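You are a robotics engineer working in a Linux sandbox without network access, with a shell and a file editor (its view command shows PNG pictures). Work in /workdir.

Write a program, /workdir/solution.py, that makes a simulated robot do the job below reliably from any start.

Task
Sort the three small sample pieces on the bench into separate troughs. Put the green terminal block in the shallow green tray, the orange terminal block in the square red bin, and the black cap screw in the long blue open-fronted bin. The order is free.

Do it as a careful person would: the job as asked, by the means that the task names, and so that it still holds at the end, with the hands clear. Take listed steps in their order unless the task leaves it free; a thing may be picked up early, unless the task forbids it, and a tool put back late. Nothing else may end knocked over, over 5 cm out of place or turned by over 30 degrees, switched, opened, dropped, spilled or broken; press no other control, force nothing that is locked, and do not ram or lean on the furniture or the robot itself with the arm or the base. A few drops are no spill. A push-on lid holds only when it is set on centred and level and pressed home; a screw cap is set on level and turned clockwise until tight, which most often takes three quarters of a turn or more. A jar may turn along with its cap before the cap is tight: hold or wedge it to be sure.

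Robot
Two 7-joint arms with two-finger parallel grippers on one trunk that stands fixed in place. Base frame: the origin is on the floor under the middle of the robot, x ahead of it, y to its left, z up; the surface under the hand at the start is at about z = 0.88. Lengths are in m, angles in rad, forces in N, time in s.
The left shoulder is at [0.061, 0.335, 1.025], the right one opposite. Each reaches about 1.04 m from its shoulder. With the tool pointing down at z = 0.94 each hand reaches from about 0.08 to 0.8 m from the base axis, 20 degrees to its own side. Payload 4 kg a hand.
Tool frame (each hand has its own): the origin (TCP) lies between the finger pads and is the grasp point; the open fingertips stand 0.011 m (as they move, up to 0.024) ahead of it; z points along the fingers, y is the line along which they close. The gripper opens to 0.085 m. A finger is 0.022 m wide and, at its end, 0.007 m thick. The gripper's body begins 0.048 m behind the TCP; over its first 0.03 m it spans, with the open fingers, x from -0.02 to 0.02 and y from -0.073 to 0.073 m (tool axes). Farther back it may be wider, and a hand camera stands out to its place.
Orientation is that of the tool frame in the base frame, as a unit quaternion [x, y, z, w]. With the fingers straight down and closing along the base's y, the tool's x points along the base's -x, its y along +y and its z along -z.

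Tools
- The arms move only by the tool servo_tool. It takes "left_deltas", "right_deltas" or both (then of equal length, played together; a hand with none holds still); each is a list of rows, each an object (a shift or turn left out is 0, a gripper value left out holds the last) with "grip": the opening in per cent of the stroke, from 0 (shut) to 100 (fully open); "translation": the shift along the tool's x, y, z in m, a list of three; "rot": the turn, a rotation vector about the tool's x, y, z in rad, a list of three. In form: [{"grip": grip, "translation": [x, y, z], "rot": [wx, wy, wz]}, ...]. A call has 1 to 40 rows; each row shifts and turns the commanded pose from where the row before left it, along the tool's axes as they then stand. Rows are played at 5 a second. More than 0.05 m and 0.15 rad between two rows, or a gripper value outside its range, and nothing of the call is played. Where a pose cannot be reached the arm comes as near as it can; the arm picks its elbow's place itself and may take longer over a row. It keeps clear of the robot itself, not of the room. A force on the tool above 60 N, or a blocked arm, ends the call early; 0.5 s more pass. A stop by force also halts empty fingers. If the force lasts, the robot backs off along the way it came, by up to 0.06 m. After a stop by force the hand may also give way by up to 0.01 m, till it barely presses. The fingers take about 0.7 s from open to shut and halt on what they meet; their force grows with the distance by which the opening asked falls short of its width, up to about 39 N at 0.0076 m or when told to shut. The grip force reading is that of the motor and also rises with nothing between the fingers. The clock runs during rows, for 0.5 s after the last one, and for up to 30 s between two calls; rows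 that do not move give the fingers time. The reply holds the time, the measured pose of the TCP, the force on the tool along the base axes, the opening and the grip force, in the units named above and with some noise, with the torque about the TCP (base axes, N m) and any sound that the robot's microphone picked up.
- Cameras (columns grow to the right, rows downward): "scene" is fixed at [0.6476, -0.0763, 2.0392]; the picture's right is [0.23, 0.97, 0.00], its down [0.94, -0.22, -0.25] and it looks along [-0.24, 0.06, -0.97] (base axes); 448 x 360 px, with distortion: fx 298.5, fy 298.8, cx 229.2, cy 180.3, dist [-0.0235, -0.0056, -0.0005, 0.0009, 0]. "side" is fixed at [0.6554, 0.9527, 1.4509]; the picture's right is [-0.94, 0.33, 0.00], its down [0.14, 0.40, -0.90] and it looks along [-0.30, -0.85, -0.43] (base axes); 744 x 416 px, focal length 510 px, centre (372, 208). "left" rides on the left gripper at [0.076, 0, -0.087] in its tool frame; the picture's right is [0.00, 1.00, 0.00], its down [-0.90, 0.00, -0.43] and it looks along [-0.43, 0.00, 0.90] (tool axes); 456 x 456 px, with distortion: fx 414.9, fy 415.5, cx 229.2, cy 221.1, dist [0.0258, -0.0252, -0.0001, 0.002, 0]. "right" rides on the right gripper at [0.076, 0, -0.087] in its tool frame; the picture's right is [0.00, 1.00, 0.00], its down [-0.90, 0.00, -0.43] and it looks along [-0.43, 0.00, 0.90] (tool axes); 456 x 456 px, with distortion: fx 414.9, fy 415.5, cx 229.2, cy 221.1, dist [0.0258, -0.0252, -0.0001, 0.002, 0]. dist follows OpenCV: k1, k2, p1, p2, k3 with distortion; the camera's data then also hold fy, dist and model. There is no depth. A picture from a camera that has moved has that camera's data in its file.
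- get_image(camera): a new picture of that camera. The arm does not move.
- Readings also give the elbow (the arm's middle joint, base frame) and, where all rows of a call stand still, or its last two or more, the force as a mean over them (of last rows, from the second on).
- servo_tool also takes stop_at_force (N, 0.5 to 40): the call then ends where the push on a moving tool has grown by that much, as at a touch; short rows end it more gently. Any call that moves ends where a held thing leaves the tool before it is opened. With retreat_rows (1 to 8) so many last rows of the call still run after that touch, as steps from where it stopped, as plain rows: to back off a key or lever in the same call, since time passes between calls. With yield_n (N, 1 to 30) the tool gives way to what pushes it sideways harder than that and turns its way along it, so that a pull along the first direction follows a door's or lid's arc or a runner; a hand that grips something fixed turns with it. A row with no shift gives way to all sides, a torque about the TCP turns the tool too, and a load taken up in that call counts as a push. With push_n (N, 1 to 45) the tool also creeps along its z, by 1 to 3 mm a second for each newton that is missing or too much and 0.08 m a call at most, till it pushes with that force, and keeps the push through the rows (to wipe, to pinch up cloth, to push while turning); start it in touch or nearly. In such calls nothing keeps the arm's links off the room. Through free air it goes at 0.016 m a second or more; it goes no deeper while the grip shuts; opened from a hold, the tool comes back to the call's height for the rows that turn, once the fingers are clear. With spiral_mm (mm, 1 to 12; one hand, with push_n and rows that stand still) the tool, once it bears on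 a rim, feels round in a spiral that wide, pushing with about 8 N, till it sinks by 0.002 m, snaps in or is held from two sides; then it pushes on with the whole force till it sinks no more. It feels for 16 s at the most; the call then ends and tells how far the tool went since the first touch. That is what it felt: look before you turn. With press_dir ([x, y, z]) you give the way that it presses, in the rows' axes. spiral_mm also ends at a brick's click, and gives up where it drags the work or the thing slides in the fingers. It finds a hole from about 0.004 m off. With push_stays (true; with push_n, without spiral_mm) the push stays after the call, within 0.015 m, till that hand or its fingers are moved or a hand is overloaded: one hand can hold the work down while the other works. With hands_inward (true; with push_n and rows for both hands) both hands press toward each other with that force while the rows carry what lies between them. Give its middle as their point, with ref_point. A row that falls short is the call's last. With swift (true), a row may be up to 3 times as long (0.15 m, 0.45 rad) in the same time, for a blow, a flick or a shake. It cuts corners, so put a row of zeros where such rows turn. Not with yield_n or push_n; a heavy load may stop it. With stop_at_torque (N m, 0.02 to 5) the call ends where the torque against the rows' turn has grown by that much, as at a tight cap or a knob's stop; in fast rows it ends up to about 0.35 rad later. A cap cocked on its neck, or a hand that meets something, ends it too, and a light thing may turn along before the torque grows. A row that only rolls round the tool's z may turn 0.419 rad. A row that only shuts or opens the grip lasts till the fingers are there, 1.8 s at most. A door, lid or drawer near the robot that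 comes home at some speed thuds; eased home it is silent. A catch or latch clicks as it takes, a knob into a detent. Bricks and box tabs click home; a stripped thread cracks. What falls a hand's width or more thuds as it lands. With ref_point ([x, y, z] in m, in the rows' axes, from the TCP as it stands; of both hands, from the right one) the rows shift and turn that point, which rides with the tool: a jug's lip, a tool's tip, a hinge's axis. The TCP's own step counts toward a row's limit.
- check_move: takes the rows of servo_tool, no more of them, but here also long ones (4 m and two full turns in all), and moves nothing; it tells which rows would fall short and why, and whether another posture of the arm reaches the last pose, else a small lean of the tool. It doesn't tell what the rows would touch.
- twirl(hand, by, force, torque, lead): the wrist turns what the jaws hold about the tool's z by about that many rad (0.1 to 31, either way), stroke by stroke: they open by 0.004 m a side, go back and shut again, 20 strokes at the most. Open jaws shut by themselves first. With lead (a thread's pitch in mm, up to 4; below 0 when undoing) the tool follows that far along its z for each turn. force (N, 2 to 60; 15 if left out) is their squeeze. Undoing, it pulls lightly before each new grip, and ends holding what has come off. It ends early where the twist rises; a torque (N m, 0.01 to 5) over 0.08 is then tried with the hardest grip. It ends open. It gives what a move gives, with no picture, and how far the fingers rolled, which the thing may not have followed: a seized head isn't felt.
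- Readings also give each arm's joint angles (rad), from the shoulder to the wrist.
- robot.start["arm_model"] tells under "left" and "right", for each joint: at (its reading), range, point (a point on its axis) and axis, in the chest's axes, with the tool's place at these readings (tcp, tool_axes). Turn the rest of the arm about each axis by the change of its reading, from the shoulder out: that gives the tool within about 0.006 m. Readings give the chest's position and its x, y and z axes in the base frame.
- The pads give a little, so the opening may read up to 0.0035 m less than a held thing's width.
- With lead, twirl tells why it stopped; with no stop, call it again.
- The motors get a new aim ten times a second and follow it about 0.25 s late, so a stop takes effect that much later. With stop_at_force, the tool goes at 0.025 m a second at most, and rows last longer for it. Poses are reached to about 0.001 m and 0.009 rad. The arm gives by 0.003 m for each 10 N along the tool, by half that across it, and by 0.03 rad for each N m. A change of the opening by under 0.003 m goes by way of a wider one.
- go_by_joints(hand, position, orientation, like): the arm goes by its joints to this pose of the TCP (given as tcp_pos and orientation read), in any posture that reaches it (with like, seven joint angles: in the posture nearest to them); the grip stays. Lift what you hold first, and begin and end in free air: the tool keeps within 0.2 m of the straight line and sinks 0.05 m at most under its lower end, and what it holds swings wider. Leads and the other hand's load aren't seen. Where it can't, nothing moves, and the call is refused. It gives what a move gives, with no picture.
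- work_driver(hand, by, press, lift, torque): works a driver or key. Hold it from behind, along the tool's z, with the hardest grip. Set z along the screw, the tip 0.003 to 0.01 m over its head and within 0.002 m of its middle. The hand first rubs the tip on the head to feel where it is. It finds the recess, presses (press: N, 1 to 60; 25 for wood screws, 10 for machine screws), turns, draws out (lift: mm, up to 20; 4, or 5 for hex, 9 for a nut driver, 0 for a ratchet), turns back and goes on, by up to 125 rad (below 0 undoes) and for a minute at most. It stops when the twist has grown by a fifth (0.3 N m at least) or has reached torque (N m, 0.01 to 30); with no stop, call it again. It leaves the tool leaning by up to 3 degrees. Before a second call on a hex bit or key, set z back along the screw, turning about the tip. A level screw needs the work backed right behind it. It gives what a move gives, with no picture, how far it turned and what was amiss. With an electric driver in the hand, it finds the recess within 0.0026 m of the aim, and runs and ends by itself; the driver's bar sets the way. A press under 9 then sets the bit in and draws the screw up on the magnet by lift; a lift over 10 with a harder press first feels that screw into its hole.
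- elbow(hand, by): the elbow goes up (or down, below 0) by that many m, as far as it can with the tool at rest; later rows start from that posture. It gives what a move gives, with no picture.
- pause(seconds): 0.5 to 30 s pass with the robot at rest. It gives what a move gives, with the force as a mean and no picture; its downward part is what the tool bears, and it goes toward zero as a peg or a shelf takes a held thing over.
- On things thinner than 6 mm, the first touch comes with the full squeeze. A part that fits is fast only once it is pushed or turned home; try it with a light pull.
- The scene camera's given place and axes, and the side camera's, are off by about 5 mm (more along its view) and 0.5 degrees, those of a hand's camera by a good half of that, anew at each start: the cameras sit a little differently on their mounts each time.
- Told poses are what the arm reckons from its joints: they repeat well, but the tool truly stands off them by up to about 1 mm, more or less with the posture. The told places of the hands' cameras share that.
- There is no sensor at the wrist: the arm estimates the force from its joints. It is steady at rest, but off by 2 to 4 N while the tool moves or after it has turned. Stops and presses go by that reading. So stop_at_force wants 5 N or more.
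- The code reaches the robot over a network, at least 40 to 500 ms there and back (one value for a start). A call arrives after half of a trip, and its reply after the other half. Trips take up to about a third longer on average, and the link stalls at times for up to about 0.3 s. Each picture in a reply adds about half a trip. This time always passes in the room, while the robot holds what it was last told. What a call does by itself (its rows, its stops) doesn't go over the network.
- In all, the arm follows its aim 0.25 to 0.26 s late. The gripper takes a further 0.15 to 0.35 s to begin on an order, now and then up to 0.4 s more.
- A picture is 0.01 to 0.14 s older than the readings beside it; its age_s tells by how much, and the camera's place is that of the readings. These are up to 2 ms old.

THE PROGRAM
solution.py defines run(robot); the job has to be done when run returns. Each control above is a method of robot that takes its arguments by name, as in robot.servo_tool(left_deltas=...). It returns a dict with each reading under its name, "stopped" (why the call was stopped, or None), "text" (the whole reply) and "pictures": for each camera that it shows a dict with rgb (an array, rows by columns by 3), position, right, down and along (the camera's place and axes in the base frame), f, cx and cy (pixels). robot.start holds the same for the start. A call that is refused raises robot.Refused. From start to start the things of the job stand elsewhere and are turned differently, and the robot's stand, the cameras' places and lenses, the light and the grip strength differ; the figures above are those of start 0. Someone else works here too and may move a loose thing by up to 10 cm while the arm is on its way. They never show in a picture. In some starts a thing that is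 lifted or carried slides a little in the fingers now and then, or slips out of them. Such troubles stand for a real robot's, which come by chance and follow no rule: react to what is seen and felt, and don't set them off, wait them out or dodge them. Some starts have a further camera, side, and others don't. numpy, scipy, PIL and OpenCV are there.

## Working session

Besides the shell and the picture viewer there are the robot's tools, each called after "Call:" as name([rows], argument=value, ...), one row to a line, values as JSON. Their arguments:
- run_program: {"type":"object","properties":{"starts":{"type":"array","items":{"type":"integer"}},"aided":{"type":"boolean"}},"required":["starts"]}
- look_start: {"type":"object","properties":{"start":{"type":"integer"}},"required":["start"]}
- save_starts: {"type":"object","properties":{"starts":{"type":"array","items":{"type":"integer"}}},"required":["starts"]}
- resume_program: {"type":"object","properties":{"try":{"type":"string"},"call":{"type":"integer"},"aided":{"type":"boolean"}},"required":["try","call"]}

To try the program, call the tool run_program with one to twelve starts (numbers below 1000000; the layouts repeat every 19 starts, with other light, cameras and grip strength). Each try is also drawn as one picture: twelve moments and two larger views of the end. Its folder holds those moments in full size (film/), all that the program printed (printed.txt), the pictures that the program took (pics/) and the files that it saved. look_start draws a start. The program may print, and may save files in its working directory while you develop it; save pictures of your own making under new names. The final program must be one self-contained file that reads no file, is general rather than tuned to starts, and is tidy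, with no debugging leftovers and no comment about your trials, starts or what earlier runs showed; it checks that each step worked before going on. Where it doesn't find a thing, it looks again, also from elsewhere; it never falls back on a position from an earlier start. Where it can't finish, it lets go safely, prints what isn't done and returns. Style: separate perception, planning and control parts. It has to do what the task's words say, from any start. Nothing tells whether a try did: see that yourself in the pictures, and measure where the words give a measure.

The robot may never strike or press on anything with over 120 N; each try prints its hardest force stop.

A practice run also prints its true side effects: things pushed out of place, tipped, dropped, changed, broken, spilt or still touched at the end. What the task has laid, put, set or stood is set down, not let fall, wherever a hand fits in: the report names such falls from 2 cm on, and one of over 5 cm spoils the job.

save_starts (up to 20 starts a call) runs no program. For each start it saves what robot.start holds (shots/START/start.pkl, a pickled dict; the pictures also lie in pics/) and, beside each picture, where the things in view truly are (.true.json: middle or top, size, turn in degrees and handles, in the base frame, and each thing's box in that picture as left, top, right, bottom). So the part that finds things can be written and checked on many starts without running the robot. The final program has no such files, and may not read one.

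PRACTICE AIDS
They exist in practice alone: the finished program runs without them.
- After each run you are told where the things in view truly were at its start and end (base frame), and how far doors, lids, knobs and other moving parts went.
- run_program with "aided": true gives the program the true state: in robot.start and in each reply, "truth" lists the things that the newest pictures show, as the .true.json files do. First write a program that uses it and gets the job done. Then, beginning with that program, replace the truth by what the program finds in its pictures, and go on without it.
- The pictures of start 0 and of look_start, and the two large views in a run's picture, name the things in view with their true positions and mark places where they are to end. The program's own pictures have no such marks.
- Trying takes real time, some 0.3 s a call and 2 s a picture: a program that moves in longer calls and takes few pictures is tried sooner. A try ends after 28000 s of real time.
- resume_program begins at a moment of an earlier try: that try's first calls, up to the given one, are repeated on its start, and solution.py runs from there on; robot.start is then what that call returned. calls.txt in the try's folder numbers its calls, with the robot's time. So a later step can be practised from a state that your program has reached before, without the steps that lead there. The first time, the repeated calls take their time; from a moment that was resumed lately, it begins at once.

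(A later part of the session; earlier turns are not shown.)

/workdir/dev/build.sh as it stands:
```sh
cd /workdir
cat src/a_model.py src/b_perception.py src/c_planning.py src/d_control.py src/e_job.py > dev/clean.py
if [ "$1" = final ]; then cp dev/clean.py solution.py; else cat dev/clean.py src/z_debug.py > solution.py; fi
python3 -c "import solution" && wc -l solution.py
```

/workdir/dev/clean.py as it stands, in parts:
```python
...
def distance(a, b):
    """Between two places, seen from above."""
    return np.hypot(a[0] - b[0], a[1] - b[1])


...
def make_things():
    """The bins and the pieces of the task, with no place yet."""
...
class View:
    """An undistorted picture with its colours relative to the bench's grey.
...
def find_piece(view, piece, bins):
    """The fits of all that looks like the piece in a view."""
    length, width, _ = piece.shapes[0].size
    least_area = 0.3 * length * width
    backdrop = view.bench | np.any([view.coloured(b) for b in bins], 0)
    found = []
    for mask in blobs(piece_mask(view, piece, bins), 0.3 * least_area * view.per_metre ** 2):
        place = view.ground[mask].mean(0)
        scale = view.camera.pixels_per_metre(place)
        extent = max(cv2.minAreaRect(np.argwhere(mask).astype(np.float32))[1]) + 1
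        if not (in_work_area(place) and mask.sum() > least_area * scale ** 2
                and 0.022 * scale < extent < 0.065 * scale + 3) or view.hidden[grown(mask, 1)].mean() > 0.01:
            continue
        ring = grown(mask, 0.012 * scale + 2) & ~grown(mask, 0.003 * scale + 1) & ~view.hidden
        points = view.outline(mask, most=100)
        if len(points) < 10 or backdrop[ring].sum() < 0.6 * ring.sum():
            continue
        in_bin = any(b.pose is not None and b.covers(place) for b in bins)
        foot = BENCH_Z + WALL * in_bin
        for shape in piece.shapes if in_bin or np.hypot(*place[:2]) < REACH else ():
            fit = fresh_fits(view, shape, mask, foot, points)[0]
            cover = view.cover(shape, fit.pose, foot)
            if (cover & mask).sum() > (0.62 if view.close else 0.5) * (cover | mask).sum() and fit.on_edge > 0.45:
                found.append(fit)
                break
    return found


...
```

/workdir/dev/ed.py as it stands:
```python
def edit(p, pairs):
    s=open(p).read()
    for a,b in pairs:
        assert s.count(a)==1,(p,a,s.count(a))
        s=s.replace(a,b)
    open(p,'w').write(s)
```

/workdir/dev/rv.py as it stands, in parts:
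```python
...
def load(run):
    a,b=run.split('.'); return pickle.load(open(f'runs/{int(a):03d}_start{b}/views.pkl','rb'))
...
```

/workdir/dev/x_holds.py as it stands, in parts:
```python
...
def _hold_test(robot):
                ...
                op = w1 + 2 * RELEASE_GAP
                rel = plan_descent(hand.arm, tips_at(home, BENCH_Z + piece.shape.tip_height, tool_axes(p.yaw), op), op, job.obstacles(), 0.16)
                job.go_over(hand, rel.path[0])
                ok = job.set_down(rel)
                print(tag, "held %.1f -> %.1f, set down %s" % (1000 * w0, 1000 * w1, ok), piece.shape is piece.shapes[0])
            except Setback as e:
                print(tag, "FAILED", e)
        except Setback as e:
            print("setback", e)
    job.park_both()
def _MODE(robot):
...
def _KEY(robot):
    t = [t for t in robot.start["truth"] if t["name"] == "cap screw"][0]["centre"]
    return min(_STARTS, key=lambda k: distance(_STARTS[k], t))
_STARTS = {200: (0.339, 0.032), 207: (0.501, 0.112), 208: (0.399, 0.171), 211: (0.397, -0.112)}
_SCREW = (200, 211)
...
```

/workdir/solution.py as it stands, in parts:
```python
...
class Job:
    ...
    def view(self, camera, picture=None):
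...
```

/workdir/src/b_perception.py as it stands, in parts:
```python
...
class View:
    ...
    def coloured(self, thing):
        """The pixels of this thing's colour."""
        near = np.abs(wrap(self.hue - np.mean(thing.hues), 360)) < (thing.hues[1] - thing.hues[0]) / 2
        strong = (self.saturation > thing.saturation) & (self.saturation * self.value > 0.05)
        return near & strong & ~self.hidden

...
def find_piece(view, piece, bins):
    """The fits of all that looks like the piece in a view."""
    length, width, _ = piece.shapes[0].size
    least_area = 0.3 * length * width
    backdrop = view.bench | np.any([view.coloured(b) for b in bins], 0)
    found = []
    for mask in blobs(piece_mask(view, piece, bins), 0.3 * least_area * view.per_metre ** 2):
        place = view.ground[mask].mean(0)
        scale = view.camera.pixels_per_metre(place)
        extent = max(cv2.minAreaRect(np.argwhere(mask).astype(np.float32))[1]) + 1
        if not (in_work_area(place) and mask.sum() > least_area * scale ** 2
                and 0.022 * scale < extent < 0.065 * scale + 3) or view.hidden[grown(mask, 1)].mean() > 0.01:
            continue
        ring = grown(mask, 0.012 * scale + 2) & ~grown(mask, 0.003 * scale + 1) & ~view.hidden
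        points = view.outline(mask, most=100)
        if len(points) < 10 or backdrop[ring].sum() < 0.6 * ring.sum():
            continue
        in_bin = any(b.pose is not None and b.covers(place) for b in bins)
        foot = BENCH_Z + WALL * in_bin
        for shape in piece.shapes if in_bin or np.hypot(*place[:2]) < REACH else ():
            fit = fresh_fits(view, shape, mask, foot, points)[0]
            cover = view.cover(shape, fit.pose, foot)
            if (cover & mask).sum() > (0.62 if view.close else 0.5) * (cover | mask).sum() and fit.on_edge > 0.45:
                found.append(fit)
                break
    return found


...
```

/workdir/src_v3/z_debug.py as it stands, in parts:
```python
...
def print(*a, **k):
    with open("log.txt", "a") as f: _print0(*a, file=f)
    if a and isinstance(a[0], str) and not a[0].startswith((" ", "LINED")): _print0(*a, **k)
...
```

```bash
cd /workdir; for s in 200 211; do echo == $s; n=$(grep -n FAILED runs/013_start$s/log.txt | head -1 | cut -d: -f1); sed -n "$((n-12)),$((n+6))p" runs/013_start$s/log.txt | cut -c1-210; done; echo == 208; n=$(grep -n "nowhere" runs/013_start208/log.txt | head -1 | cut -d: -f1); sed -n "$((n-42)),$((n+1))p" runs/013_start208/log.txt | cut -c1-170
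```

```text
== 200
 grip #41 0.000 -> 0.0076
     #47 t=86.8 left stop: stopped in row 6 (left hand): the force on the tool changed by as much as was asked; the commanded pose now li [0.335, 0.0325, 0.9105] [1.5, 0.5, 1.2] w 0.0076 []
 descend #47 left to [0.335 0.033 0.906] lean 0.00: height 4.6 mm; lateral [ 0.1 -0.4] [1.5, 0.5, 1.2] [ 0.6  0.4 -0.3  1.8  0.2  0.9  1.3]
 grip #48 0.016 -> 0.0156
CASE base 0.0 aside 0 askew 0.00 roll 0.00 pitch 0.28 gap 6.0: held 7.6 -> 7.6, set down True True
   v12 #51 left grB[3.4 -0.2 -1.2] bl[-0.2 1.1 -0.8]
   v13 #53 left bl[5.6 7.9 -3.2]
     #54 t=96.7 left stop: None [0.2996, -0.0109, 0.9435] [2.4, -2.0, 1.4] w 0.0248 ['heard: thud']
     #56 t=101.4 left stop: stopped in row 8 (left hand): the force on the tool changed by as much as was asked; the commanded pose now li [0.3001, -0.0112, 0.9057] [-1.0, -1.2, 1.4] w 0.0248 []
 descend #56 left to [ 0.3   -0.012  0.908] lean 0.41: height -2.2 mm; lateral [-0.1  0.6] [-1.0, -1.2, 1.4] [ 0.5  0.3 -0.4  2.2 -0.4  0.4  0.9]
 grip #58 0.000 -> 0.0000
 grip #59 0.025 -> 0.0248
CASE base 0.0 aside 0 askew 0.00 roll 0.00 pitch 0.41 gap 6.0: FAILED the fingers shut to 0.000 m, which isn't its width
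   v14 #63 scene grB[3.4 -0.2 -1.2] reB[-7.0 -9.0 0.0] blB[-0.2 1.2 1.1] gr[7.3 7.7 7.0] or[1.8 1.4 3.5]
   v15 #66 right grB[4.3 1.7 -0.6]
   v16 #68 right grB[5.4 3.7 -0.5] reB[3.4 1.0 -0.2]
   v17 #73 left gr[1.7 2.8 -0.6]
   v18 #79 right grB[2.9 1.6 -0.5] or[2.0 1.8 -0.3]
   v19 #86 left grB[-1.1 1.4 -0.8] gr[-2.9 6.8 -10.2]
== 211
   v3 #5 scene grB[0.4 1.2 0.2] reB[-0.5 -0.8 -0.6] blB[-6.9 4.2 0.2] gr[-1.4 1.1 -1.9] or[-1.0 1.0 0.5] bl[-0.5 0.9 -0.2]
   v4 #8 right grB[0.7 -0.0 -0.1] or[-1.2 0.4 -1.0] bl[-0.3 0.6 -0.2]
   v5 #10 right reB[-0.5 -0.7 -0.8] or[1.9 1.4 1.3] bl[2.2 0.4 -0.1]
   v6 #12 right or[0.9 -1.6 1.0] bl[1.6 -1.7 -0.1]
   v7 #14 right grB[1.8 -0.6 -0.4] gr[0.3 -1.8 -5.8] or[-0.6 -1.6 0.3] bl[-0.3 -1.4 -0.1]
 calibrated right [-1.1 -1.   0. ]
     #15 t=33.1 straighten right [ 1.05  0.24  0.62  1.54 -0.14  1.41 -2.21] -> [ 0.61  0.22  0.05  1.52 -0.01  1.4  -2.34] [0.3967, -0.1115, 1.0736] None
   v8 #17 right grB[3.1 0.1 -0.4] gr[1.7 -1.0 -6.0] or[0.6 -0.8 0.0] bl[0.9 -0.8 0.1]
   v9 #19 right bl[1.1 -0.8 -0.0]
 descend #22 right to [ 0.398 -0.113  0.903] lean 0.00: height -1.8 mm; lateral [ 0.1 -0.1] [0.2, -0.9, 4.2] [ 0.5  0.4 -0.1  1.9  0.1  0.9 -1.6]
 grip #24 0.000 -> 0.0000
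 grip #25 0.049 -> 0.0498
CASE base 1.6 aside 0 askew 0.00 roll 0.00 pitch 0.00 gap 6.0: FAILED the fingers shut to 0.000 m, which isn't its width
   v10 #29 scene grB[3.1 0.1 -0.4] reB[-0.5 -0.7 -0.8] blB[-6.9 4.3 0.2] gr[1.7 -1.0 -6.0] or[0.6 -0.8 0.0] bl[-1.9 6.9 0.2]
   v11 #32 right grB[1.1 0.8 -0.3] gr[0.8 -0.4 1.7] or[0.3 0.1 -0.7] bl[-0.5 -0.1 0.1]
   v12 #34 right bl[-1.1 0.1 -0.3]
 descend #37 right to [ 0.472 -0.132  0.903] lean 0.00: height -2.0 mm; lateral [-0.6 -0.4] [-0.7, -0.9, 4.1] [ 0.   0.6 -0.7  1.7  0.4  1.   0.9]
 grip #39 0.000 -> 0.0376
     #45 t=96.0 right stop: stopped in row 8 (right hand): the force on the tool changed by as much as was asked; the commanded pose now l [0.3966, -0.113, 0.9026] [2.0, -1.0, -0.1] w 0.0376 []
== 208
 descend #64 right to [ 0.338 -0.15   0.908] lean 0.00: height 6.4 mm; lateral [ 0.8 -0.5] [0.6, -3.1, 1.6] [ 0.5  0.2 -0.   2.1  0.   0.8 -0.7]
 grip #65 0.035 -> 0.0347
CASE base 0.0 aside 9 askew 0.00 roll 0.00 pitch 0.41 gap 6.0: held 26.9 -> 26.9, set down True True
   v16 #68 right 
   v17 #70 right 
   v18 #72 right reB[-0.8 0.7 0.6] or[-0.2 0.9 -1.2]
   v19 #74 right 
 descend #77 right to [ 0.311 -0.143  0.91 ] lean 0.41: height 0.8 mm; lateral [-0.2  0. ] [-0.5, -0.4, 0.2] [ 1.1  0.2  0.1  2.3  0.6  0.7 -1.8]
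 grip #78 0.000 -> 0.0269
     #83 t=147.8 right stop: stopped in row 7 (right hand): the force on the tool changed by as much as was asked; the commanded pose now l [0.338, -0.1506, 0.9218] [-0.5
 descend #83 right to [ 0.338 -0.15   0.908] lean 0.00: height 14.1 mm; lateral [-0.4 -0.4] [-0.5, 1.2, 1.4] [ 0.8  0.2  0.3  2.1 -0.1  0.9 -0.8]
 grip #84 0.035 -> 0.0347
CASE base 0.0 aside -9 askew 0.00 roll 0.00 pitch 0.41 gap 6.0: held 26.9 -> 26.9, set down True True
   v20 #87 right or[0.2 1.1 -0.5]
   v21 #89 right or[0.8 1.2 0.5]
 descend #92 right to [ 0.356 -0.159  0.912] lean 0.23: height -0.7 mm; lateral [-0.2  0.3] [-0.7, 0.3, -1.1] [ 0.5  0.2  0.2  2.1 -0.4  0.8  0.1]
 grip #93 0.000 -> 0.0269
     #99 t=173.7 right stop: stopped in row 8 (right hand): the force on the tool changed by as much as was asked; the commanded pose now l [0.3388, -0.1502, 0.9086] [-1.
 descend #99 right to [ 0.338 -0.15   0.908] lean 0.00: height 0.9 mm; lateral [0.4 0. ] [-1.0, -0.5, 1.5] [ 0.7  0.2  0.1  2.1 -0.   0.8 -0.4]
 grip #100 0.035 -> 0.0347
CASE base 0.0 aside 9 askew 0.39 roll 0.23 pitch 0.00 gap 6.0: held 26.9 -> 26.9, set down True True
   v22 #103 right reB[-0.2 5.9 1.9]
   v23 #105 right 
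   v24 #107 right reB[-1.3 0.5 0.4]
   v25 #110 scene grB[3.9 2.3 -0.0] reB[-1.3 0.5 0.4] blB[-1.6 8.4 -0.2] gr[2.8 1.7 -4.5] bl[-4.1 -2.2 1.0]
     #111 t=194.9 straighten right [ 0.11 -0.2   0.65  1.58  0.12  1.72  1.39] -> [-0.69 -0.14  0.04  1.57  0.    1.71  1.57] [0.2495, -0.5002, 1.1751] None
   v26 #114 right reB[-0.8 -1.3 -0.5]
     #115 t=202.1 straighten right [-0.08  0.15 -0.64  1.5   0.09  1.52  1.48] -> [ 0.43  0.1  -0.03  1.52  0.    1.52  1.58] [0.3798, -0.1697, 1.1166] None
   v27 #117 right grB[0.9 2.0 -0.1] gr[0.6 1.4 0.0]
   v28 #120 right reB[-0.6 1.0 -0.3]
   v29 #122 right reB[0.3 1.8 -0.6]
   v30 #124 right reB[0.6 1.9 -0.7]
   v31 #126 right grB[0.7 0.0 0.2]
   v32 #129 right reB[1.8 1.4 -0.7]
   v33 #134 left grB[3.1 -2.2 0.5] gr[-1.9 -6.5 -0.3] bl[-3.5 -2.8 0.1]
   v34 #136 left grB[-1.7 -2.5 0.3]
   v35 #138 left grB[-1.7 -2.0 0.3]
   v36 #140 left blB[3.9 -1.0 -0.6]
   v37 #142 left blB[0.1 0.5 -0.6]
   v38 #144 left blB[-0.1 -1.6 -0.4]
   v39 #146 left blB[1.0 -0.0 -0.8]
   v40 #148 left blB[4.6 -6.8 -0.4]
setback the orange terminal block is nowhere to be seen
   v41 #151 scene grB[-1.7 -2.0 0.3] reB[1.8 1.4 -0.7] blB[4.6 -6.8 -0.4] gr[-1.9 -6.5 -0.3] bl[-3.5 -2.8 0.1]
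```

```bash
cd /workdir; python3 dev/rv.py 13.208:22 13.208:25 13.208:26 13.200:11 13.200:12 13.200:13 2>&1 | tail -3; python3 - <<'E'
import pickle
V=pickle.load(open('runs/013_start200/views.pkl','rb'))
for i in range(7,15):
    print(i,V[i]['n'],V[i]['readings']['clock'],[ (t['centre'],t['yaw']) for t in V[i]['truth'] if t['name']=='cap screw'])
V=pickle.load(open('runs/013_start208/views.pkl','rb'))
for i in range(14,27):
    print(i,V[i]['n'],V[i]['readings']['clock'],[ {k:v for k,v in t.items() if k in('centre','yaw','size')} for t in V[i]['truth'] if t['name']=='terminal block' and t['centre'][1]<0])
E
```

```text
7 14 27.6 [([0.339, 0.032, 0.886], 50.0)]
8 16 29.3 [([0.339, 0.032, 0.886], 50.0)]
9 19 38.1 [([0.339, 0.032, 0.886], 50.0)]
10 34 63.6 [([0.339, 0.035, 0.885], 49.0)]
11 36 66.0 [([0.339, 0.035, 0.885], 49.0)]
12 51 91.5 [([0.337, 0.035, 0.886], 49.0)]
13 53 93.6 [([0.295, -0.022, 0.886], 102.0)]
14 63 112.6 [([0.072, -0.071, 0.145], 16.0)]
14 52 91.7 [{'centre': [0.332, -0.147, 0.893], 'size': [0.037, 0.027, 0.026], 'yaw': 173.0}]
15 54 94.7 [{'centre': [0.332, -0.147, 0.893], 'size': [0.037, 0.027, 0.026], 'yaw': 173.0}]
16 68 117.4 [{'centre': [0.327, -0.148, 0.893], 'size': [0.037, 0.027, 0.026], 'yaw': 165.0}]
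17 70 120.0 [{'centre': [0.327, -0.148, 0.893], 'size': [0.037, 0.027, 0.026], 'yaw': 165.0}]
18 72 125.8 [{'centre': [0.327, -0.148, 0.893], 'size': [0.037, 0.027, 0.026], 'yaw': 165.0}]
19 74 131.1 [{'centre': [0.327, -0.148, 0.893], 'size': [0.037, 0.027, 0.026], 'yaw': 165.0}]
20 87 152.4 [{'centre': [0.346, -0.154, 0.893], 'size': [0.037, 0.027, 0.026], 'yaw': 163.0}]
21 89 154.8 [{'centre': [0.346, -0.154, 0.893], 'size': [0.037, 0.027, 0.026], 'yaw': 163.0}]
22 103 178.0 [{'centre': [0.324, -0.152, 0.893], 'size': [0.037, 0.027, 0.026], 'yaw': -174.0}]
23 105 180.8 [{'centre': [0.324, -0.152, 0.893], 'size': [0.037, 0.027, 0.026], 'yaw': -174.0}]
24 107 186.7 [{'centre': [0.324, -0.152, 0.893], 'size': [0.037, 0.027, 0.026], 'yaw': -174.0}]
25 110 191.4 [{'centre': [0.324, -0.152, 0.893], 'size': [0.037, 0.027, 0.026], 'yaw': -174.0}]
26 114 199.3 [{'centre': [0.324, -0.152, 0.893], 'size': [0.037, 0.027, 0.026], 'yaw': -174.0}]
```

View /workdir/view/a.png

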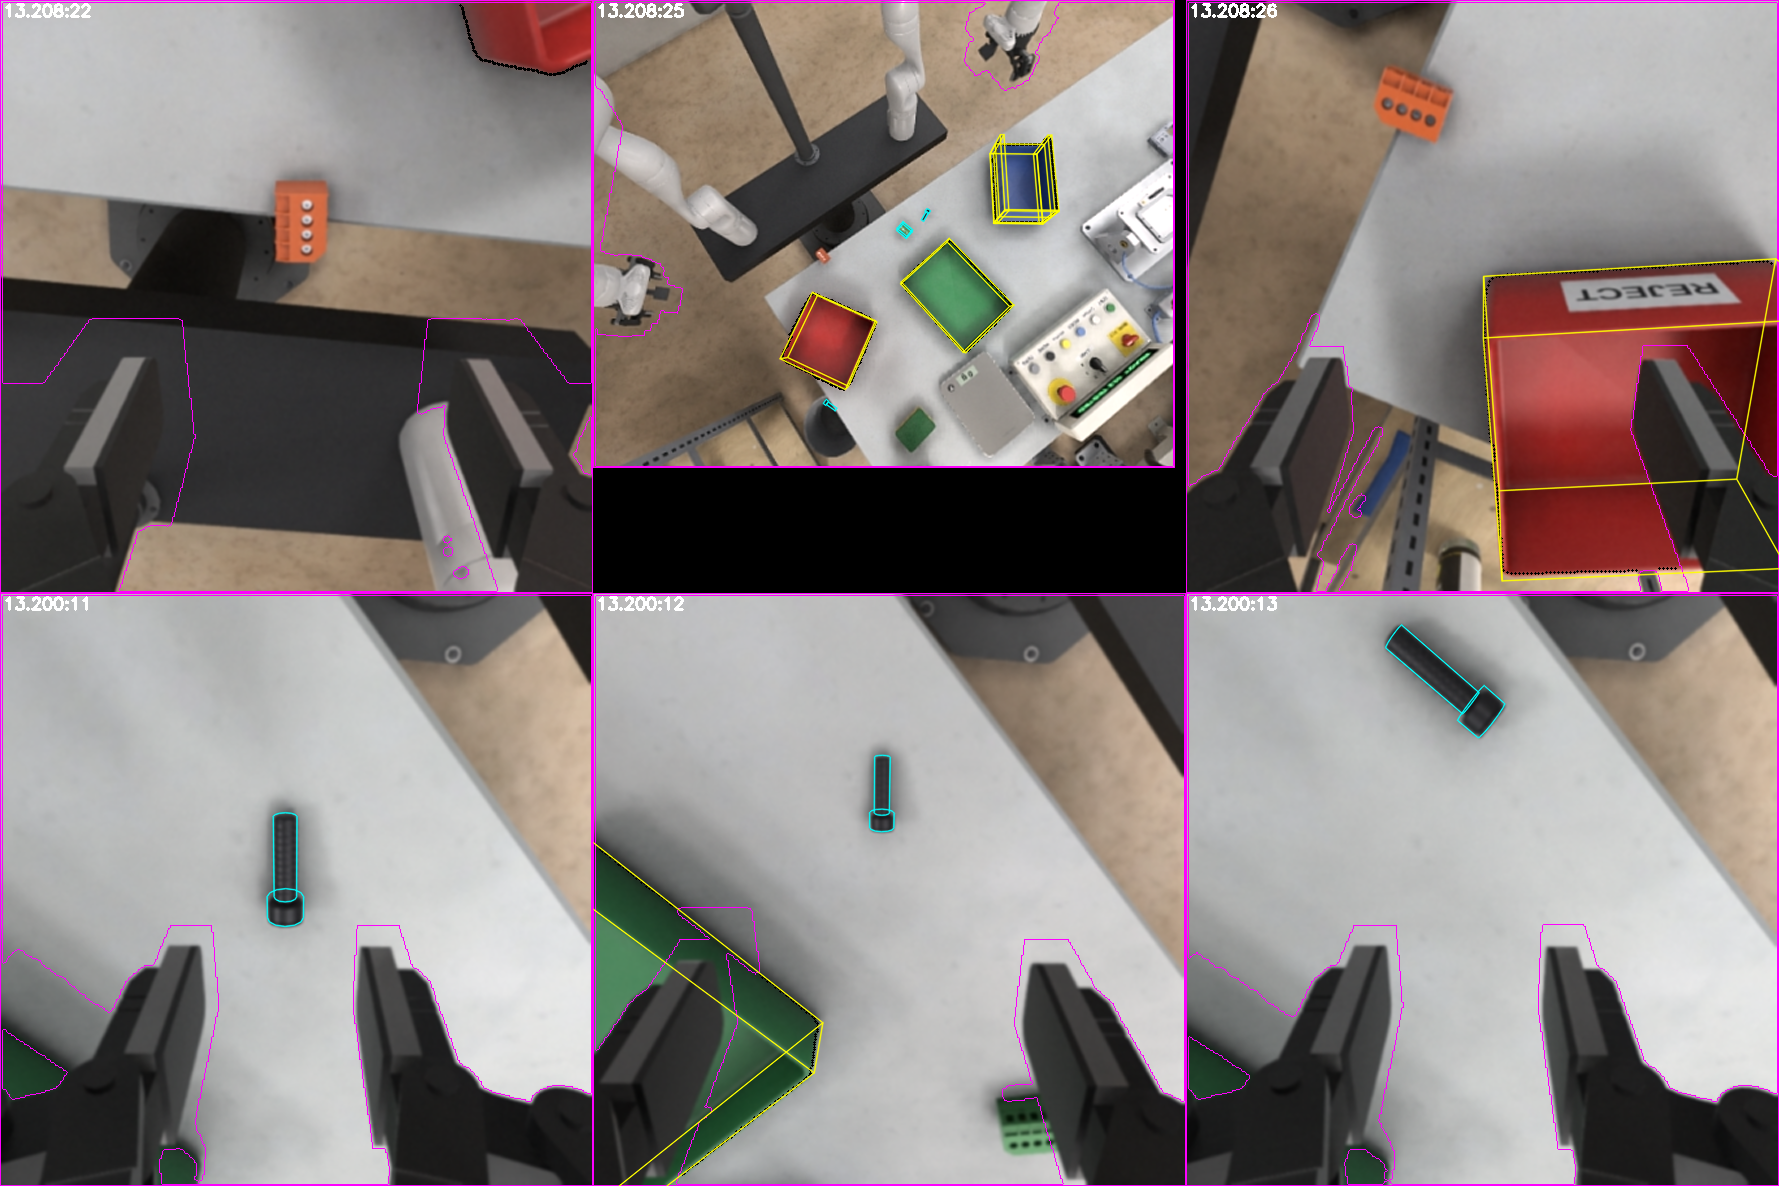

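```bash
cd /workdir; cat dev/t_scene.sh; cat dev/t_log.py; cat dev/t_logrep.py; cat dev/t_ov.py; nproc
```

```text
export OMP_NUM_THREADS=1; python3 dev/t_scene.py 0 28 & python3 dev/t_scene.py 28 57; wait
python3 - <<'F'
import pickle,numpy as np,cv2
ims=pickle.load(open('dev/ims_0.pkl','rb'))+pickle.load(open('dev/ims_28.pkl','rb'))
while len(ims)%10 or not ims: ims.append(np.zeros((150,150,3),np.uint8))
cv2.imwrite('view/a.png',np.vstack([np.hstack(ims[i:i+10]) for i in range(0,len(ims),10)]))
F
# perception on logged views against the truth: t_log.py tag run...
import sys; sys.path.insert(0,'dev')
from rv import *
NM={'green pass tray':'green tray','red reject bin':'red bin','screw bin':'blue bin','cap screw':'black cap screw'}
def truths(V):
    """per view: name -> (pose, z) carried forward"""
    cur={}; out=[]
    for r in V:
        for t in r['truth'] or []:
            n=NM.get(t['name'])
            c=np.array(t['centre']); yaw=np.radians(t.get('yaw',0)+(90 if n=='blue bin' else 0))
            if n is None:
                if 'green terminal block' not in cur: n='green terminal block'
                elif 'orange terminal block' not in cur: n='orange terminal block' if np.linalg.norm(cur['green terminal block'][0][:2]-c[:2])>.01 else 'green terminal block'
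                else:
                    v=r.get('_v') or View(r['name'],r['picture'],r['readings'],*r['args'])
                    d={k:np.linalg.norm(cur[k][0][:2]-c[:2]) for k in('green terminal block','orange terminal block')}
                    n=min(d,key=d.get)
                    if d[n]>.005:
                        u=v.camera.project(c).astype(int); p=v.rgb[max(u[1]-1,0):u[1]+2,max(u[0]-1,0):u[0]+2].reshape(-1,3)
                        if len(p): n='green terminal block' if p[:,1].mean()>p[:,0].mean() else 'orange terminal block'
            cur[n]=(np.array([*c[:2],yaw]),c[2])
        out.append(dict(cur))
    return out
if __name__=='__main__':
  rng=np.random.default_rng(0); log=[]
  for run in sys.argv[2:]:
    V=load(run)[:66]; TT=truths(V)
    for i,(r,T) in enumerate(zip(V,TT)):
        v=View(r['name'],r['picture'],r['readings'],*r['args']); bins,pieces=make_things(); cal=bool(np.any(r['args'][0]))
        for b in bins: b.pose=T[b.name][0]
        for b in bins:
            t=T[b.name][0]; sh=v.share_in_sight(b.shape,t,.88)
            if sh<.03: continue
            for kind in('near','far'):
                a=rng.uniform(0,6.3)
                b.pose=t+(rng.normal(0,1,3)*[.006,.006,.02] if kind=='near' else np.array([np.cos(a),np.sin(a),0])*rng.uniform(.03,.1)+[0,0,rng.normal(0,.02)])
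                f=find_bin(v,b,bins); log.append((f'{run}:{i}',v.close,cal,b.name,kind,sh,None if f is None else err(f,t),f and f.on_edge,f and f.spread,(b.pose-t)[:2]*1000))
            b.pose=t
        F={p.name:find_piece(v,p,bins) for p in pieces}
        for nm,fs,tn,shape in(('block',F['green terminal block']+F['orange terminal block'],'terminal block',LYING_BLOCK),('screw',F['black cap screw'],'cap screw',LYING_SCREW)):
            ts=[np.array([*t['centre'][:2],np.radians(t.get('yaw',0))]) for t in r['truth'] if t['name']==tn and t['centre'][2]<.91]
            for f in fs:
                if not any(distance(f.pose,t)<.025 for t in ts): log.append((f'{run}:{i}',v.close,cal,nm,'false',0,f.pose,f.on_edge,f.spread))
            for t in ts:
                good=[f for f in fs if distance(f.pose,t)<.025]; sh=v.share_in_sight(shape,t,.88)
                if sh>.9 or good:
                    f=good[0] if good else None; inb=[b.name[:2] for b in bins if b.covers(t)]
                    log.append((f'{run}:{i}',v.close,cal,nm,'in '+inb[0] if inb else 'bench',sh,None if f is None else err(f,t),f and f.on_edge,f and f.shape is UPENDED_BLOCK,np.linalg.norm(v.camera.project([*t[:2],.89])-228)))
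  pickle.dump(log,open(f'dev/L_{sys.argv[1]}.pkl','wb'))
import pickle,numpy as np,collections,glob,sys
np.set_printoptions(precision=1,suppress=True,linewidth=200)
L=sum([pickle.load(open(f,'rb')) for f in glob.glob('dev/L_*.pkl')],[])
G=collections.defaultdict(list)
for l in L: G[l[1],l[3],l[4]].append(l)
for k in sorted(G):
    g=G[k]; nm=('hand ' if k[0] else 'scene ')+k[1]+' '+k[2]
    if k[2]=='false': print(nm,len(g),[(l[0],l[6][:2].round(2).tolist()) for l in g[:6]]); continue
    isbin='block' not in k[1] and 'screw' not in k[1]
    big=[l for l in g if l[5]>(.4 if isbin else .9) and (isbin or not k[0] or l[9]<130)]
    ok=[l for l in g if l[6] is not None]; e=np.array([l[6] for l in ok]).reshape(-1,3); d=np.hypot(e[:,0],e[:,1])
    eb=np.array([l[6] for l in big if l[6] is not None and (l[2] or not k[0])]).reshape(-1,3)
    print(nm,'n',len(g),'found',len(ok),'| central',len(big),'missed',[l[0] for l in big if l[6] is None][:8], sum(l[6] is None for l in big))
    if len(eb): print('      central cal err p50/p90/max',np.percentile(np.hypot(eb[:,0],eb[:,1]),[50,90,100]),'yaw',np.percentile(np.abs(eb[:,2]),[50,90,100]), 'upended' if not isbin else '', sum(bool(l[8]) for l in ok) if not isbin else '')
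    bad=sorted([l for l in ok if np.hypot(*l[6][:2])>(12 if k[0] else 22) or abs(l[6][2])>(5 if isbin else 20 if k[0] else 200)],key=lambda l:-np.hypot(*l[6][:2]))
    if bad: print('      bad',len(bad),[(l[0],l[6].round().tolist(),round(float(l[5]),2),round(1000*float(l[8]),1)) for l in bad[:5]])
import sys; sys.path.insert(0,'dev')
from t_perc import *
def draw(v,im,shape,pose,foot,col,k):
    for part in shape.parts:
        uv=(v.camera.project(placed(part,pose,foot))+.5)*k-.5
        if len(part)==8:
            for i in range(8):
                for j in(1,2,4):
                    if not i&j: cv2.line(im,tuple((uv[i]*8).astype(int)),tuple((uv[i|j]*8).astype(int)),col,1,cv2.LINE_AA,3)
        else: cv2.polylines(im,[cv2.convexHull((uv*8).astype(np.int32))],True,col,1,cv2.LINE_AA,3)
def base(v,k):
    im=np.clip(v.rgb*190,0,255).astype(np.uint8)[...,::-1].copy(); im=cv2.resize(im,None,fx=k,fy=k,interpolation=cv2.INTER_CUBIC)
    c,_=cv2.findContours(cv2.resize(v.hidden.astype(np.uint8),im.shape[1::-1],interpolation=0),cv2.RETR_LIST,cv2.CHAIN_APPROX_NONE); cv2.drawContours(im,c,-1,(255,0,255),1)
    return im
if __name__=='__main__':
  ims=[];k=1.45
  for a in sys.argv[1:]:
    s,cam=a.split(':'); s=int(s)
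    d=pickle.load(open(f'shots/{s}/start.pkl','rb')); T=truth(s); bins,pieces=make_things()
    v=View(cam,d['pictures'][cam],d,np.zeros(3),np.float32([170]*3)); im=base(v,k)
    for b in bins:
        b.pose=T[b.name]; f=find_bin(v,b,bins)
        if f:
            draw(v,im,f.shape,f.pose,f.foot,(0,255,255),k)
            for p in v.outline(bin_blob(v,b),~in_work_area(v.ground)): cv2.circle(im,tuple(((p+.5)*k).astype(int)),1,(0,0,0),-1)
    for p in pieces:
        for f in find_piece(v,p,bins): draw(v,im,f.shape,f.pose,f.foot,(255,255,0),k)
    c=np.zeros((662,662,3),np.uint8); c[:im.shape[0],:im.shape[1]]=im; ims.append(c)
  cv2.imwrite('view/a.png',np.vstack([np.hstack(ims[i:i+3]) for i in range(0,len(ims),3)]))
2
```

```bash
cd /workdir; sh dev/build.sh; cat > dev/t_ring.py <<'E'
import sys,pickle,glob,os; sys.path.insert(0,'dev')
import numpy as np
src=open('dev/clean.py').read()
src=src.replace("backdrop[ring].sum() < 0.6 * ring.sum()","False").replace("                found.append(fit)\n","                fit.ring=backdrop[ring].mean(); fit.iou=(cover & mask).sum()/(cover | mask).sum(); found.append(fit)\n")
import types; M=types.ModuleType('M'); sys.modules['M']=M; exec(src,M.__dict__)
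NM={'green pass tray':0,'red reject bin':1,'screw bin':2}
out=[]
for d in sys.argv[2:]:
    V=pickle.load(open(d+'/views.pkl','rb'))[:45]
    for i,r in enumerate(V):
        v=M.View(r['name'],r['picture'],r['readings'],*r['args']); bins,pieces=M.make_things()
        for t in bins: t.pose=r['before'].get(t.name)
        for t in r['truth'] or []:
            if t['name'] in NM: bins[NM[t['name']]].pose=np.array([*t['centre'][:2],np.radians(t['yaw']+90*(t['name']=='screw bin'))])
        for p in pieces:
            ts=[t['centre'] for t in r['truth'] if t['name']==('cap screw' if p.hues is None else 'terminal block')]
            for f in M.find_piece(v,p,bins):
                out.append((d[5:],i,v.close,p.name[:5],any(M.distance(f.pose,t)<.025 for t in ts),f.ring,f.iou,f.on_edge,f.pose))
pickle.dump(out,open(f'dev/ring_{sys.argv[1]}.pkl','wb'))
E
export OMP_NUM_THREADS=1; time (python3 dev/t_ring.py a runs/013_start208 runs/013_start200 runs/012_start20[0-7] & python3 dev/t_ring.py b runs/012_start20[89] runs/012_start21* runs/011_*; wait)
python3 - <<'E'
import pickle,numpy as np,collections
L=pickle.load(open('dev/ring_a.pkl','rb'))+pickle.load(open('dev/ring_b.pkl','rb'))
G=collections.defaultdict(list)
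for l in L: G[l[2],l[3],l[4]].append(l)
for k in sorted(G):
    g=G[k]; r=np.array([l[5] for l in g]); print(k,len(g),'ring hist',np.histogram(r,[0,.1,.2,.3,.4,.5,.6,.8,1.01])[0])
    if not k[2]: print('    ',[(l[0][4:],l[1],round(l[5],2),round(l[6],2),l[8][:2].round(2).tolist()) for l in sorted(g,key=lambda l:-l[5])[:8]])
    else: print('    ',[(l[0][4:],l[1],round(l[5],2),round(l[6],2)) for l in sorted(g,key=lambda l:l[5])[:6]])
E
```

```text
1569 solution.py
(False, 'black', False) 39 ring hist [ 3  4 20  4  0  0  8  0]
     [('start208', 0, np.float64(0.62), np.float64(0.51), [0.68, -0.36]), ('start208', 0, np.float64(0.62), np.float64(0.51), [0.68, -0.36]), ('start208', 17, np.float64(0.62), np.float64(0.51), [0.68, -0.36]), ('start208', 21, np.float64(0.62), np.float64(0.51), [0.68, -0.36]), ('start208', 25, np.float64(0.62), np.float64(0.51), [0.68, -0.36]), ('start208', 41, np.float64(0.62), np.float64(0.51), [0.68, -0.36]), ('start208', 9, np.float64(0.61), np.float64(0.51), [0.68, -0.36]), ('start208', 24, np.float64(0.61), np.float64(0.51), [0.68, -0.36])]
(False, 'black', True) 77 ring hist [ 0  0  0  0  0  0  6 71]
     [('start209', 0, np.float64(0.71), np.float64(0.72)), ('start209', 3, np.float64(0.72), np.float64(0.74)), ('start209', 9, np.float64(0.72), np.float64(0.75)), ('start114', 3, np.float64(0.74), np.float64(0.67)), ('start114', 9, np.float64(0.74), np.float64(0.67)), ('start114', 0, np.float64(0.75), np.float64(0.67))]
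(False, 'green', False) 20 ring hist [ 0  0  0  0  0  0  0 20]
     [('start126', 25, np.float64(0.97), np.float64(0.68), [0.7, 0.13]), ('start126', 9, np.float64(0.96), np.float64(0.7), [0.7, 0.14]), ('start126', 21, np.float64(0.96), np.float64(0.73), [0.7, 0.14]), ('start126', 17, np.float64(0.95), np.float64(0.67), [0.7, 0.14]), ('start126', 3, np.float64(0.95), np.float64(0.65), [0.7, 0.14]), ('start126', 0, np.float64(0.95), np.float64(0.52), [0.7, 0.14]), ('start205', 30, np.float64(0.94), np.float64(0.51), [0.64, 0.07]), ('start126', 28, np.float64(0.93), np.float64(0.52), [0.7, 0.15])]
(False, 'green', True) 114 ring hist [  0   0   0   0   0   0   2 112]
     [('start204', 0, np.float64(0.7), np.float64(0.57)), ('start204', 3, np.float64(0.7), np.float64(0.62)), ('start206', 0, np.float64(0.97), np.float64(0.69)), ('start206', 3, np.float64(0.97), np.float64(0.69)), ('start209', 0, np.float64(0.98), np.float64(0.73)), ('start209', 3, np.float64(0.98), np.float64(0.74))]
(False, 'orang', True) 113 ring hist [  0   0   0   0   2   2   6 103]
     [('start208', 25, np.float64(0.47), np.float64(0.81)), ('start208', 41, np.float64(0.47), np.float64(0.82)), ('start113', 0, np.float64(0.59), np.float64(0.82)), ('start113', 3, np.float64(0.59), np.float64(0.82)), ('start208', 3, np.float64(0.62), np.float64(0.88)), ('start208', 3, np.float64(0.62), np.float64(0.88))]
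(True, 'black', False) 14 ring hist [0 4 3 0 1 1 1 4]
     [('start205', 1, np.float64(0.99), np.float64(0.68), [0.56, 0.18]), ('start200', 33, np.float64(0.99), np.float64(0.72), [0.41, 0.27]), ('start200', 1, np.float64(0.98), np.float64(0.67), [0.41, 0.26]), ('start200', 1, np.float64(0.98), np.float64(0.67), [0.41, 0.26]), ('start205', 6, np.float64(0.67), np.float64(0.73), [0.44, -0.16]), ('start211', 22, np.float64(0.56), np.float64(0.62), [0.37, 0.38]), ('start205', 12, np.float64(0.45), np.float64(0.71), [0.62, -0.09]), ('start208', 42, np.float64(0.23), np.float64(0.68), [0.46, -0.37])]
(True, 'black', True) 150 ring hist [  0   0   0   0   0   0   7 143]
     [('start209', 20, np.float64(0.65), np.float64(0.7)), ('start114', 20, np.float64(0.66), np.float64(0.64)), ('start209', 16, np.float64(0.75), np.float64(0.8)), ('start114', 16, np.float64(0.75), np.float64(0.85)), ('start209', 13, np.float64(0.76), np.float64(0.91)), ('start114', 13, np.float64(0.78), np.float64(0.91))]
(True, 'green', False) 1 ring hist [0 0 0 0 0 0 0 1]
     [('start209', 18, np.float64(1.0), np.float64(0.75), [0.67, 0.12])]
(True, 'green', True) 159 ring hist [  0   0   0   0   0   0   3 156]
     [('start204', 8, np.float64(0.67), np.float64(0.85)), ('start206', 8, np.float64(0.69), np.float64(0.96)), ('start204', 5, np.float64(0.75), np.float64(0.82)), ('start204', 6, np.float64(0.8), np.float64(0.85)), ('start206', 6, np.float64(0.82), np.float64(0.95)), ('start206', 5, np.float64(0.82), np.float64(0.85))]
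(True, 'orang', True) 172 ring hist [  0   0   0   0   2   9  22 139]
     [('start208', 22, np.float64(0.49), np.float64(0.96)), ('start208', 19, np.float64(0.5), np.float64(0.94)), ('start208', 23, np.float64(0.51), np.float64(0.9)), ('start208', 16, np.float64(0.51), np.float64(0.94)), ('start208', 42, np.float64(0.53), np.float64(0.94)), ('start208', 26, np.float64(0.53), np.float64(0.94))]
real	0m59.890s
user	1m54.489s
sys	0m1.091s
```

```bash
cd /workdir; python3 - <<'E'
import sys; sys.path.insert(0,'dev')
from ed import edit
edit('src/b_perception.py', [('''    backdrop = view.bench | np.any([view.coloured(b) for b in bins], 0)
''','''    backdrop = view.bench | np.any([view.coloured(b) for b in bins], 0)
    least_backdrop = 0.4 if piece.hues is None else 0.2     # around it; the bench's edge may run under it
'''),('''backdrop[ring].sum() < 0.6 * ring.sum():''','''backdrop[ring].sum() < least_backdrop * ring.sum():''')])
s=open('dev/x_holds.py').read()
a=s.index('_STARTS = {')
s=s[:a]+'''_STARTS = {204: (0.438, 0.138), 207: (0.501, 0.112), 206: (0.482, -0.111)}
_SCREW = (204, 206)
H = np.pi / 2
def _CASES(robot):
    return {
     207: [(0,0,.78,.23,.28,.006),(H,.007,.39,0,0,.006),(H,.007,-.39,0,0,.006),(H,.007,0,.23,.28,.006),(H,0,.39,.11,0,.006),(0,.009,.78,0,0,.006),(0,-.009,.78,0.11,0,.006),(0,0,-.78,0,0,.0035)],
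     204: [(0,0,0,0,.41,.006),(0,0,0,0,-.41,.006),(0,0,.78,0,0,.006),(0,0,-.78,0,.28,.006),(0,.014,0,0,0,.006),(0,-.007,0,0,0,.006),(0,-.007,0,0,.41,.006),(0,-.007,0,0,-.41,.006),(0,.014,.78,0,0,.006),(0,-.007,.78,0,0,.006)],
     206: [(0,.014,0,0,.41,.006),(0,.014,0,0,-.41,.006),(0,.014,.39,0,.28,.006),(0,-.007,-.78,0,.41,.006),(0,0,0,-.11,0,.0035),(0,0,.39,.11,0,.0035),(H,0,0,0,0,.0035),(H,0.01,.39,0,0,.006),(H,-0.01,.39,0,0,.006)],
    }[_KEY(robot)]
_run0 = _hold_test
'''
s=s.replace('''            print("setback", e)
''','''            print("setback", e); break
''')
open('dev/x_holds.py','w').write(s)
E
sh dev/build.sh; cat dev/x_holds.py >> solution.py; python3 -c "import solution"
```

```text
1570 solution.py
```

Call:
run_program(starts=[207,204,206], aided=true)

```text
start 207: the program ran to its end; ended at 208 s after 131 calls; force stops 0; side effects: none; picture: runs/014_start207/film.png
truly, at the start (base frame, m): terminal block middle [0.399, -0.039, 0.893], turned -174.0 degrees; green pass tray middle [0.716, -0.085, 0.902], turned -8.0 degrees; terminal block middle [0.371, -0.247, 0.893], turned -79.0 degrees; red reject bin middle [0.677, -0.34, 0.92], turned -10.0 degrees; cap screw middle [0.501, 0.112, 0.886], turned 36.0 degrees; screw bin middle [0.676, 0.261, 0.942], turned 109.0 degrees
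truly, at the end (base frame, m): terminal block middle [0.399, -0.039, 0.893], turned -174.0 degrees; green pass tray middle [0.716, -0.085, 0.902], turned -8.0 degrees; terminal block middle [0.374, -0.252, 0.893], turned -4.0 degrees; red reject bin middle [0.677, -0.34, 0.92], turned -10.0 degrees; cap screw middle [0.501, 0.112, 0.886], turned 36.0 degrees; screw bin middle [0.676, 0.261, 0.942], turned 109.0 degrees
truly, parts that move: top drawer slides from 0 (shut) to 420 (open) mm: 0 at the start, 0 to 0 on the way, 0 at the end; middle drawer slides from 0 (shut) to 420 (open) mm: 0 at the start, 0 to 0 on the way, 0 at the end
CASE base 0.0 aside 0 askew 0.78 roll 0.23 pitch 0.28 gap 6.0: FAILED the fingers shut to 0.048 m, which isn't its width
CASE base 1.6 aside 7 askew 0.39 roll 0.00 pitch 0.00 gap 6.0: held 42.0 -> 42.0, set down True True
CASE base 1.6 aside 7 askew -0.39 roll 0.00 pitch 0.00 gap 6.0: held 39.3 -> 39.3, set down True True
CASE base 1.6 aside 7 askew 0.00 roll 0.23 pitch 0.28 gap 6.0: held 39.6 -> 39.6, set down True True
CASE base 1.6 aside 0 askew 0.39 roll 0.11 pitch 0.00 gap 6.0: held 42.3 -> 42.3, set down True True
CASE base 0.0 aside 9 askew 0.78 roll 0.00 pitch 0.00 gap 6.0: held 45.2 -> 45.2, set down True True
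CASE base 0.0 aside -9 askew 0.78 roll 0.11 pitch 0.00 gap 6.0: FAILED the fingers shut to 0.000 m, which isn't its width
CASE base 0.0 aside 0 askew -0.78 roll 0.00 pitch 0.00 gap 3.5: held 40.8 -> 40.8, set down True True
cpu 6 s

start 204: the program ran to its end; ended at 297 s after 184 calls; force stops 0; side effects: screw is still touched; picture: runs/014_start204/film.png
truly, at the start (base frame, m): terminal block middle [0.395, 0.255, 0.893], turned -26.0 degrees; green pass tray middle [0.612, -0.059, 0.902], turned 16.0 degrees; terminal block middle [0.404, -0.333, 0.893], turned 124.0 degrees; red reject bin middle [0.557, -0.334, 0.92], turned 163.0 degrees; cap screw middle [0.438, 0.138, 0.886], turned -25.0 degrees; screw bin middle [0.674, 0.292, 0.942], turned -95.0 degrees
truly, at the end (base frame, m): terminal block middle [0.395, 0.255, 0.893], turned -26.0 degrees; green pass tray middle [0.612, -0.059, 0.902], turned 16.0 degrees; terminal block middle [0.404, -0.333, 0.893], turned 124.0 degrees; red reject bin middle [0.557, -0.334, 0.92], turned 163.0 degrees; cap screw middle [0.236, 0.514, 1.157], turned 136.0 degrees; screw bin middle [0.674, 0.292, 0.942], turned -95.0 degrees
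truly, parts that move: top drawer slides from 0 (shut) to 420 (open) mm: 0 at the start, 0 to 0 on the way, 0 at the end
CASE base 0.0 aside 0 askew 0.00 roll 0.00 pitch 0.41 gap 6.0: held 8.0 -> 8.0, set down True True
CASE base 0.0 aside 0 askew 0.00 roll 0.00 pitch -0.41 gap 6.0: held 7.6 -> 7.6, set down True True
CASE base 0.0 aside 0 askew 0.78 roll 0.00 pitch 0.00 gap 6.0: held 7.6 -> 7.6, set down True True
CASE base 0.0 aside 0 askew -0.78 roll 0.00 pitch 0.28 gap 6.0: held 12.4 -> 12.4, set down True True
CASE base 0.0 aside 14 askew 0.00 roll 0.00 pitch 0.00 gap 6.0: held 12.4 -> 12.4, set down True True
CASE base 0.0 aside -7 askew 0.00 roll 0.00 pitch 0.00 gap 6.0: held 7.6 -> 7.6, set down True True
CASE base 0.0 aside -7 askew 0.00 roll 0.00 pitch 0.41 gap 6.0: held 7.6 -> 7.6, set down True True
CASE base 0.0 aside -7 askew 0.00 roll 0.00 pitch -0.41 gap 6.0: held 7.6 -> 7.6, set down True True
CASE base 0.0 aside 14 askew 0.78 roll 0.00 pitch 0.00 gap 6.0: held 12.8 -> 12.8, set down True True
CASE base 0.0 aside -7 askew 0.78 roll 0.00 pitch 0.00 gap 6.0: FAILED the lift was stopped: the arm fell short
cpu 9 s

start 206: the program ran to its end; ended at 288 s after 162 calls; force stops 0; side effects: none; picture: runs/014_start206/film.png
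truly, at the start (base frame, m): terminal block middle [0.344, 0.101, 0.893], turned 143.0 degrees; green pass tray middle [0.678, 0.012, 0.902], turned 84.0 degrees; terminal block middle [0.524, -0.044, 0.893], turned 131.0 degrees; red reject bin middle [0.668, -0.313, 0.92], turned 116.0 degrees; cap screw middle [0.482, -0.111, 0.886], turned -174.0 degrees; screw bin middle [0.523, 0.336, 0.942], turned -21.0 degrees
truly, at the end (base frame, m): terminal block middle [0.344, 0.101, 0.893], turned 143.0 degrees; green pass tray middle [0.678, 0.012, 0.902], turned 84.0 degrees; terminal block middle [0.524, -0.044, 0.893], turned 131.0 degrees; red reject bin middle [0.668, -0.313, 0.92], turned 116.0 degrees; cap screw middle [0.535, -0.272, 0.885], turned -113.0 degrees; screw bin middle [0.523, 0.336, 0.942], turned -21.0 degrees
truly, parts that move: parts scale tare button slides from 0 (shut) to 2 (open) mm: -0 at the start, -0 to -0 on the way, -0 at the end; top drawer slides from 0 (shut) to 420 (open) mm: 0 at the start, 0 to 0 on the way, 0 at the end; middle drawer slides from 0 (shut) to 420 (open) mm: 0 at the start, 0 to 0 on the way, 0 at the end
CASE base 0.0 aside 14 askew 0.00 roll 0.00 pitch 0.41 gap 6.0: FAILED the fingers shut to 0.000 m, which isn't its width
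CASE base 0.0 aside 14 askew 0.00 roll 0.00 pitch -0.41 gap 6.0: held 12.4 -> 12.4, set down True True
CASE base 0.0 aside 14 askew 0.39 roll 0.00 pitch 0.28 gap 6.0: FAILED it left the fingers
CASE base 0.0 aside -7 askew -0.78 roll 0.00 pitch 0.41 gap 6.0: FAILED the fingers shut to 0.000 m, which isn't its width
CASE base 0.0 aside 0 askew 0.00 roll -0.11 pitch 0.00 gap 3.5: held 7.6 -> 7.6, set down True True
CASE base 0.0 aside 0 askew 0.39 roll 0.11 pitch 0.00 gap 3.5: held 7.6 -> 7.6, set down True True
CASE base 1.6 aside 0 askew 0.00 roll 0.00 pitch 0.00 gap 3.5: held 37.2 -> 37.2, set down True True
CASE base 1.6 aside 10 askew 0.39 roll 0.00 pitch 0.00 gap 6.0: held 37.2 -> 37.2, set down True True
CASE base 1.6 aside -10 askew 0.39 roll 0.00 pitch 0.00 gap 6.0: FAILED the fingers shut to 0.000 m, which isn't its width
cpu 8 s
```

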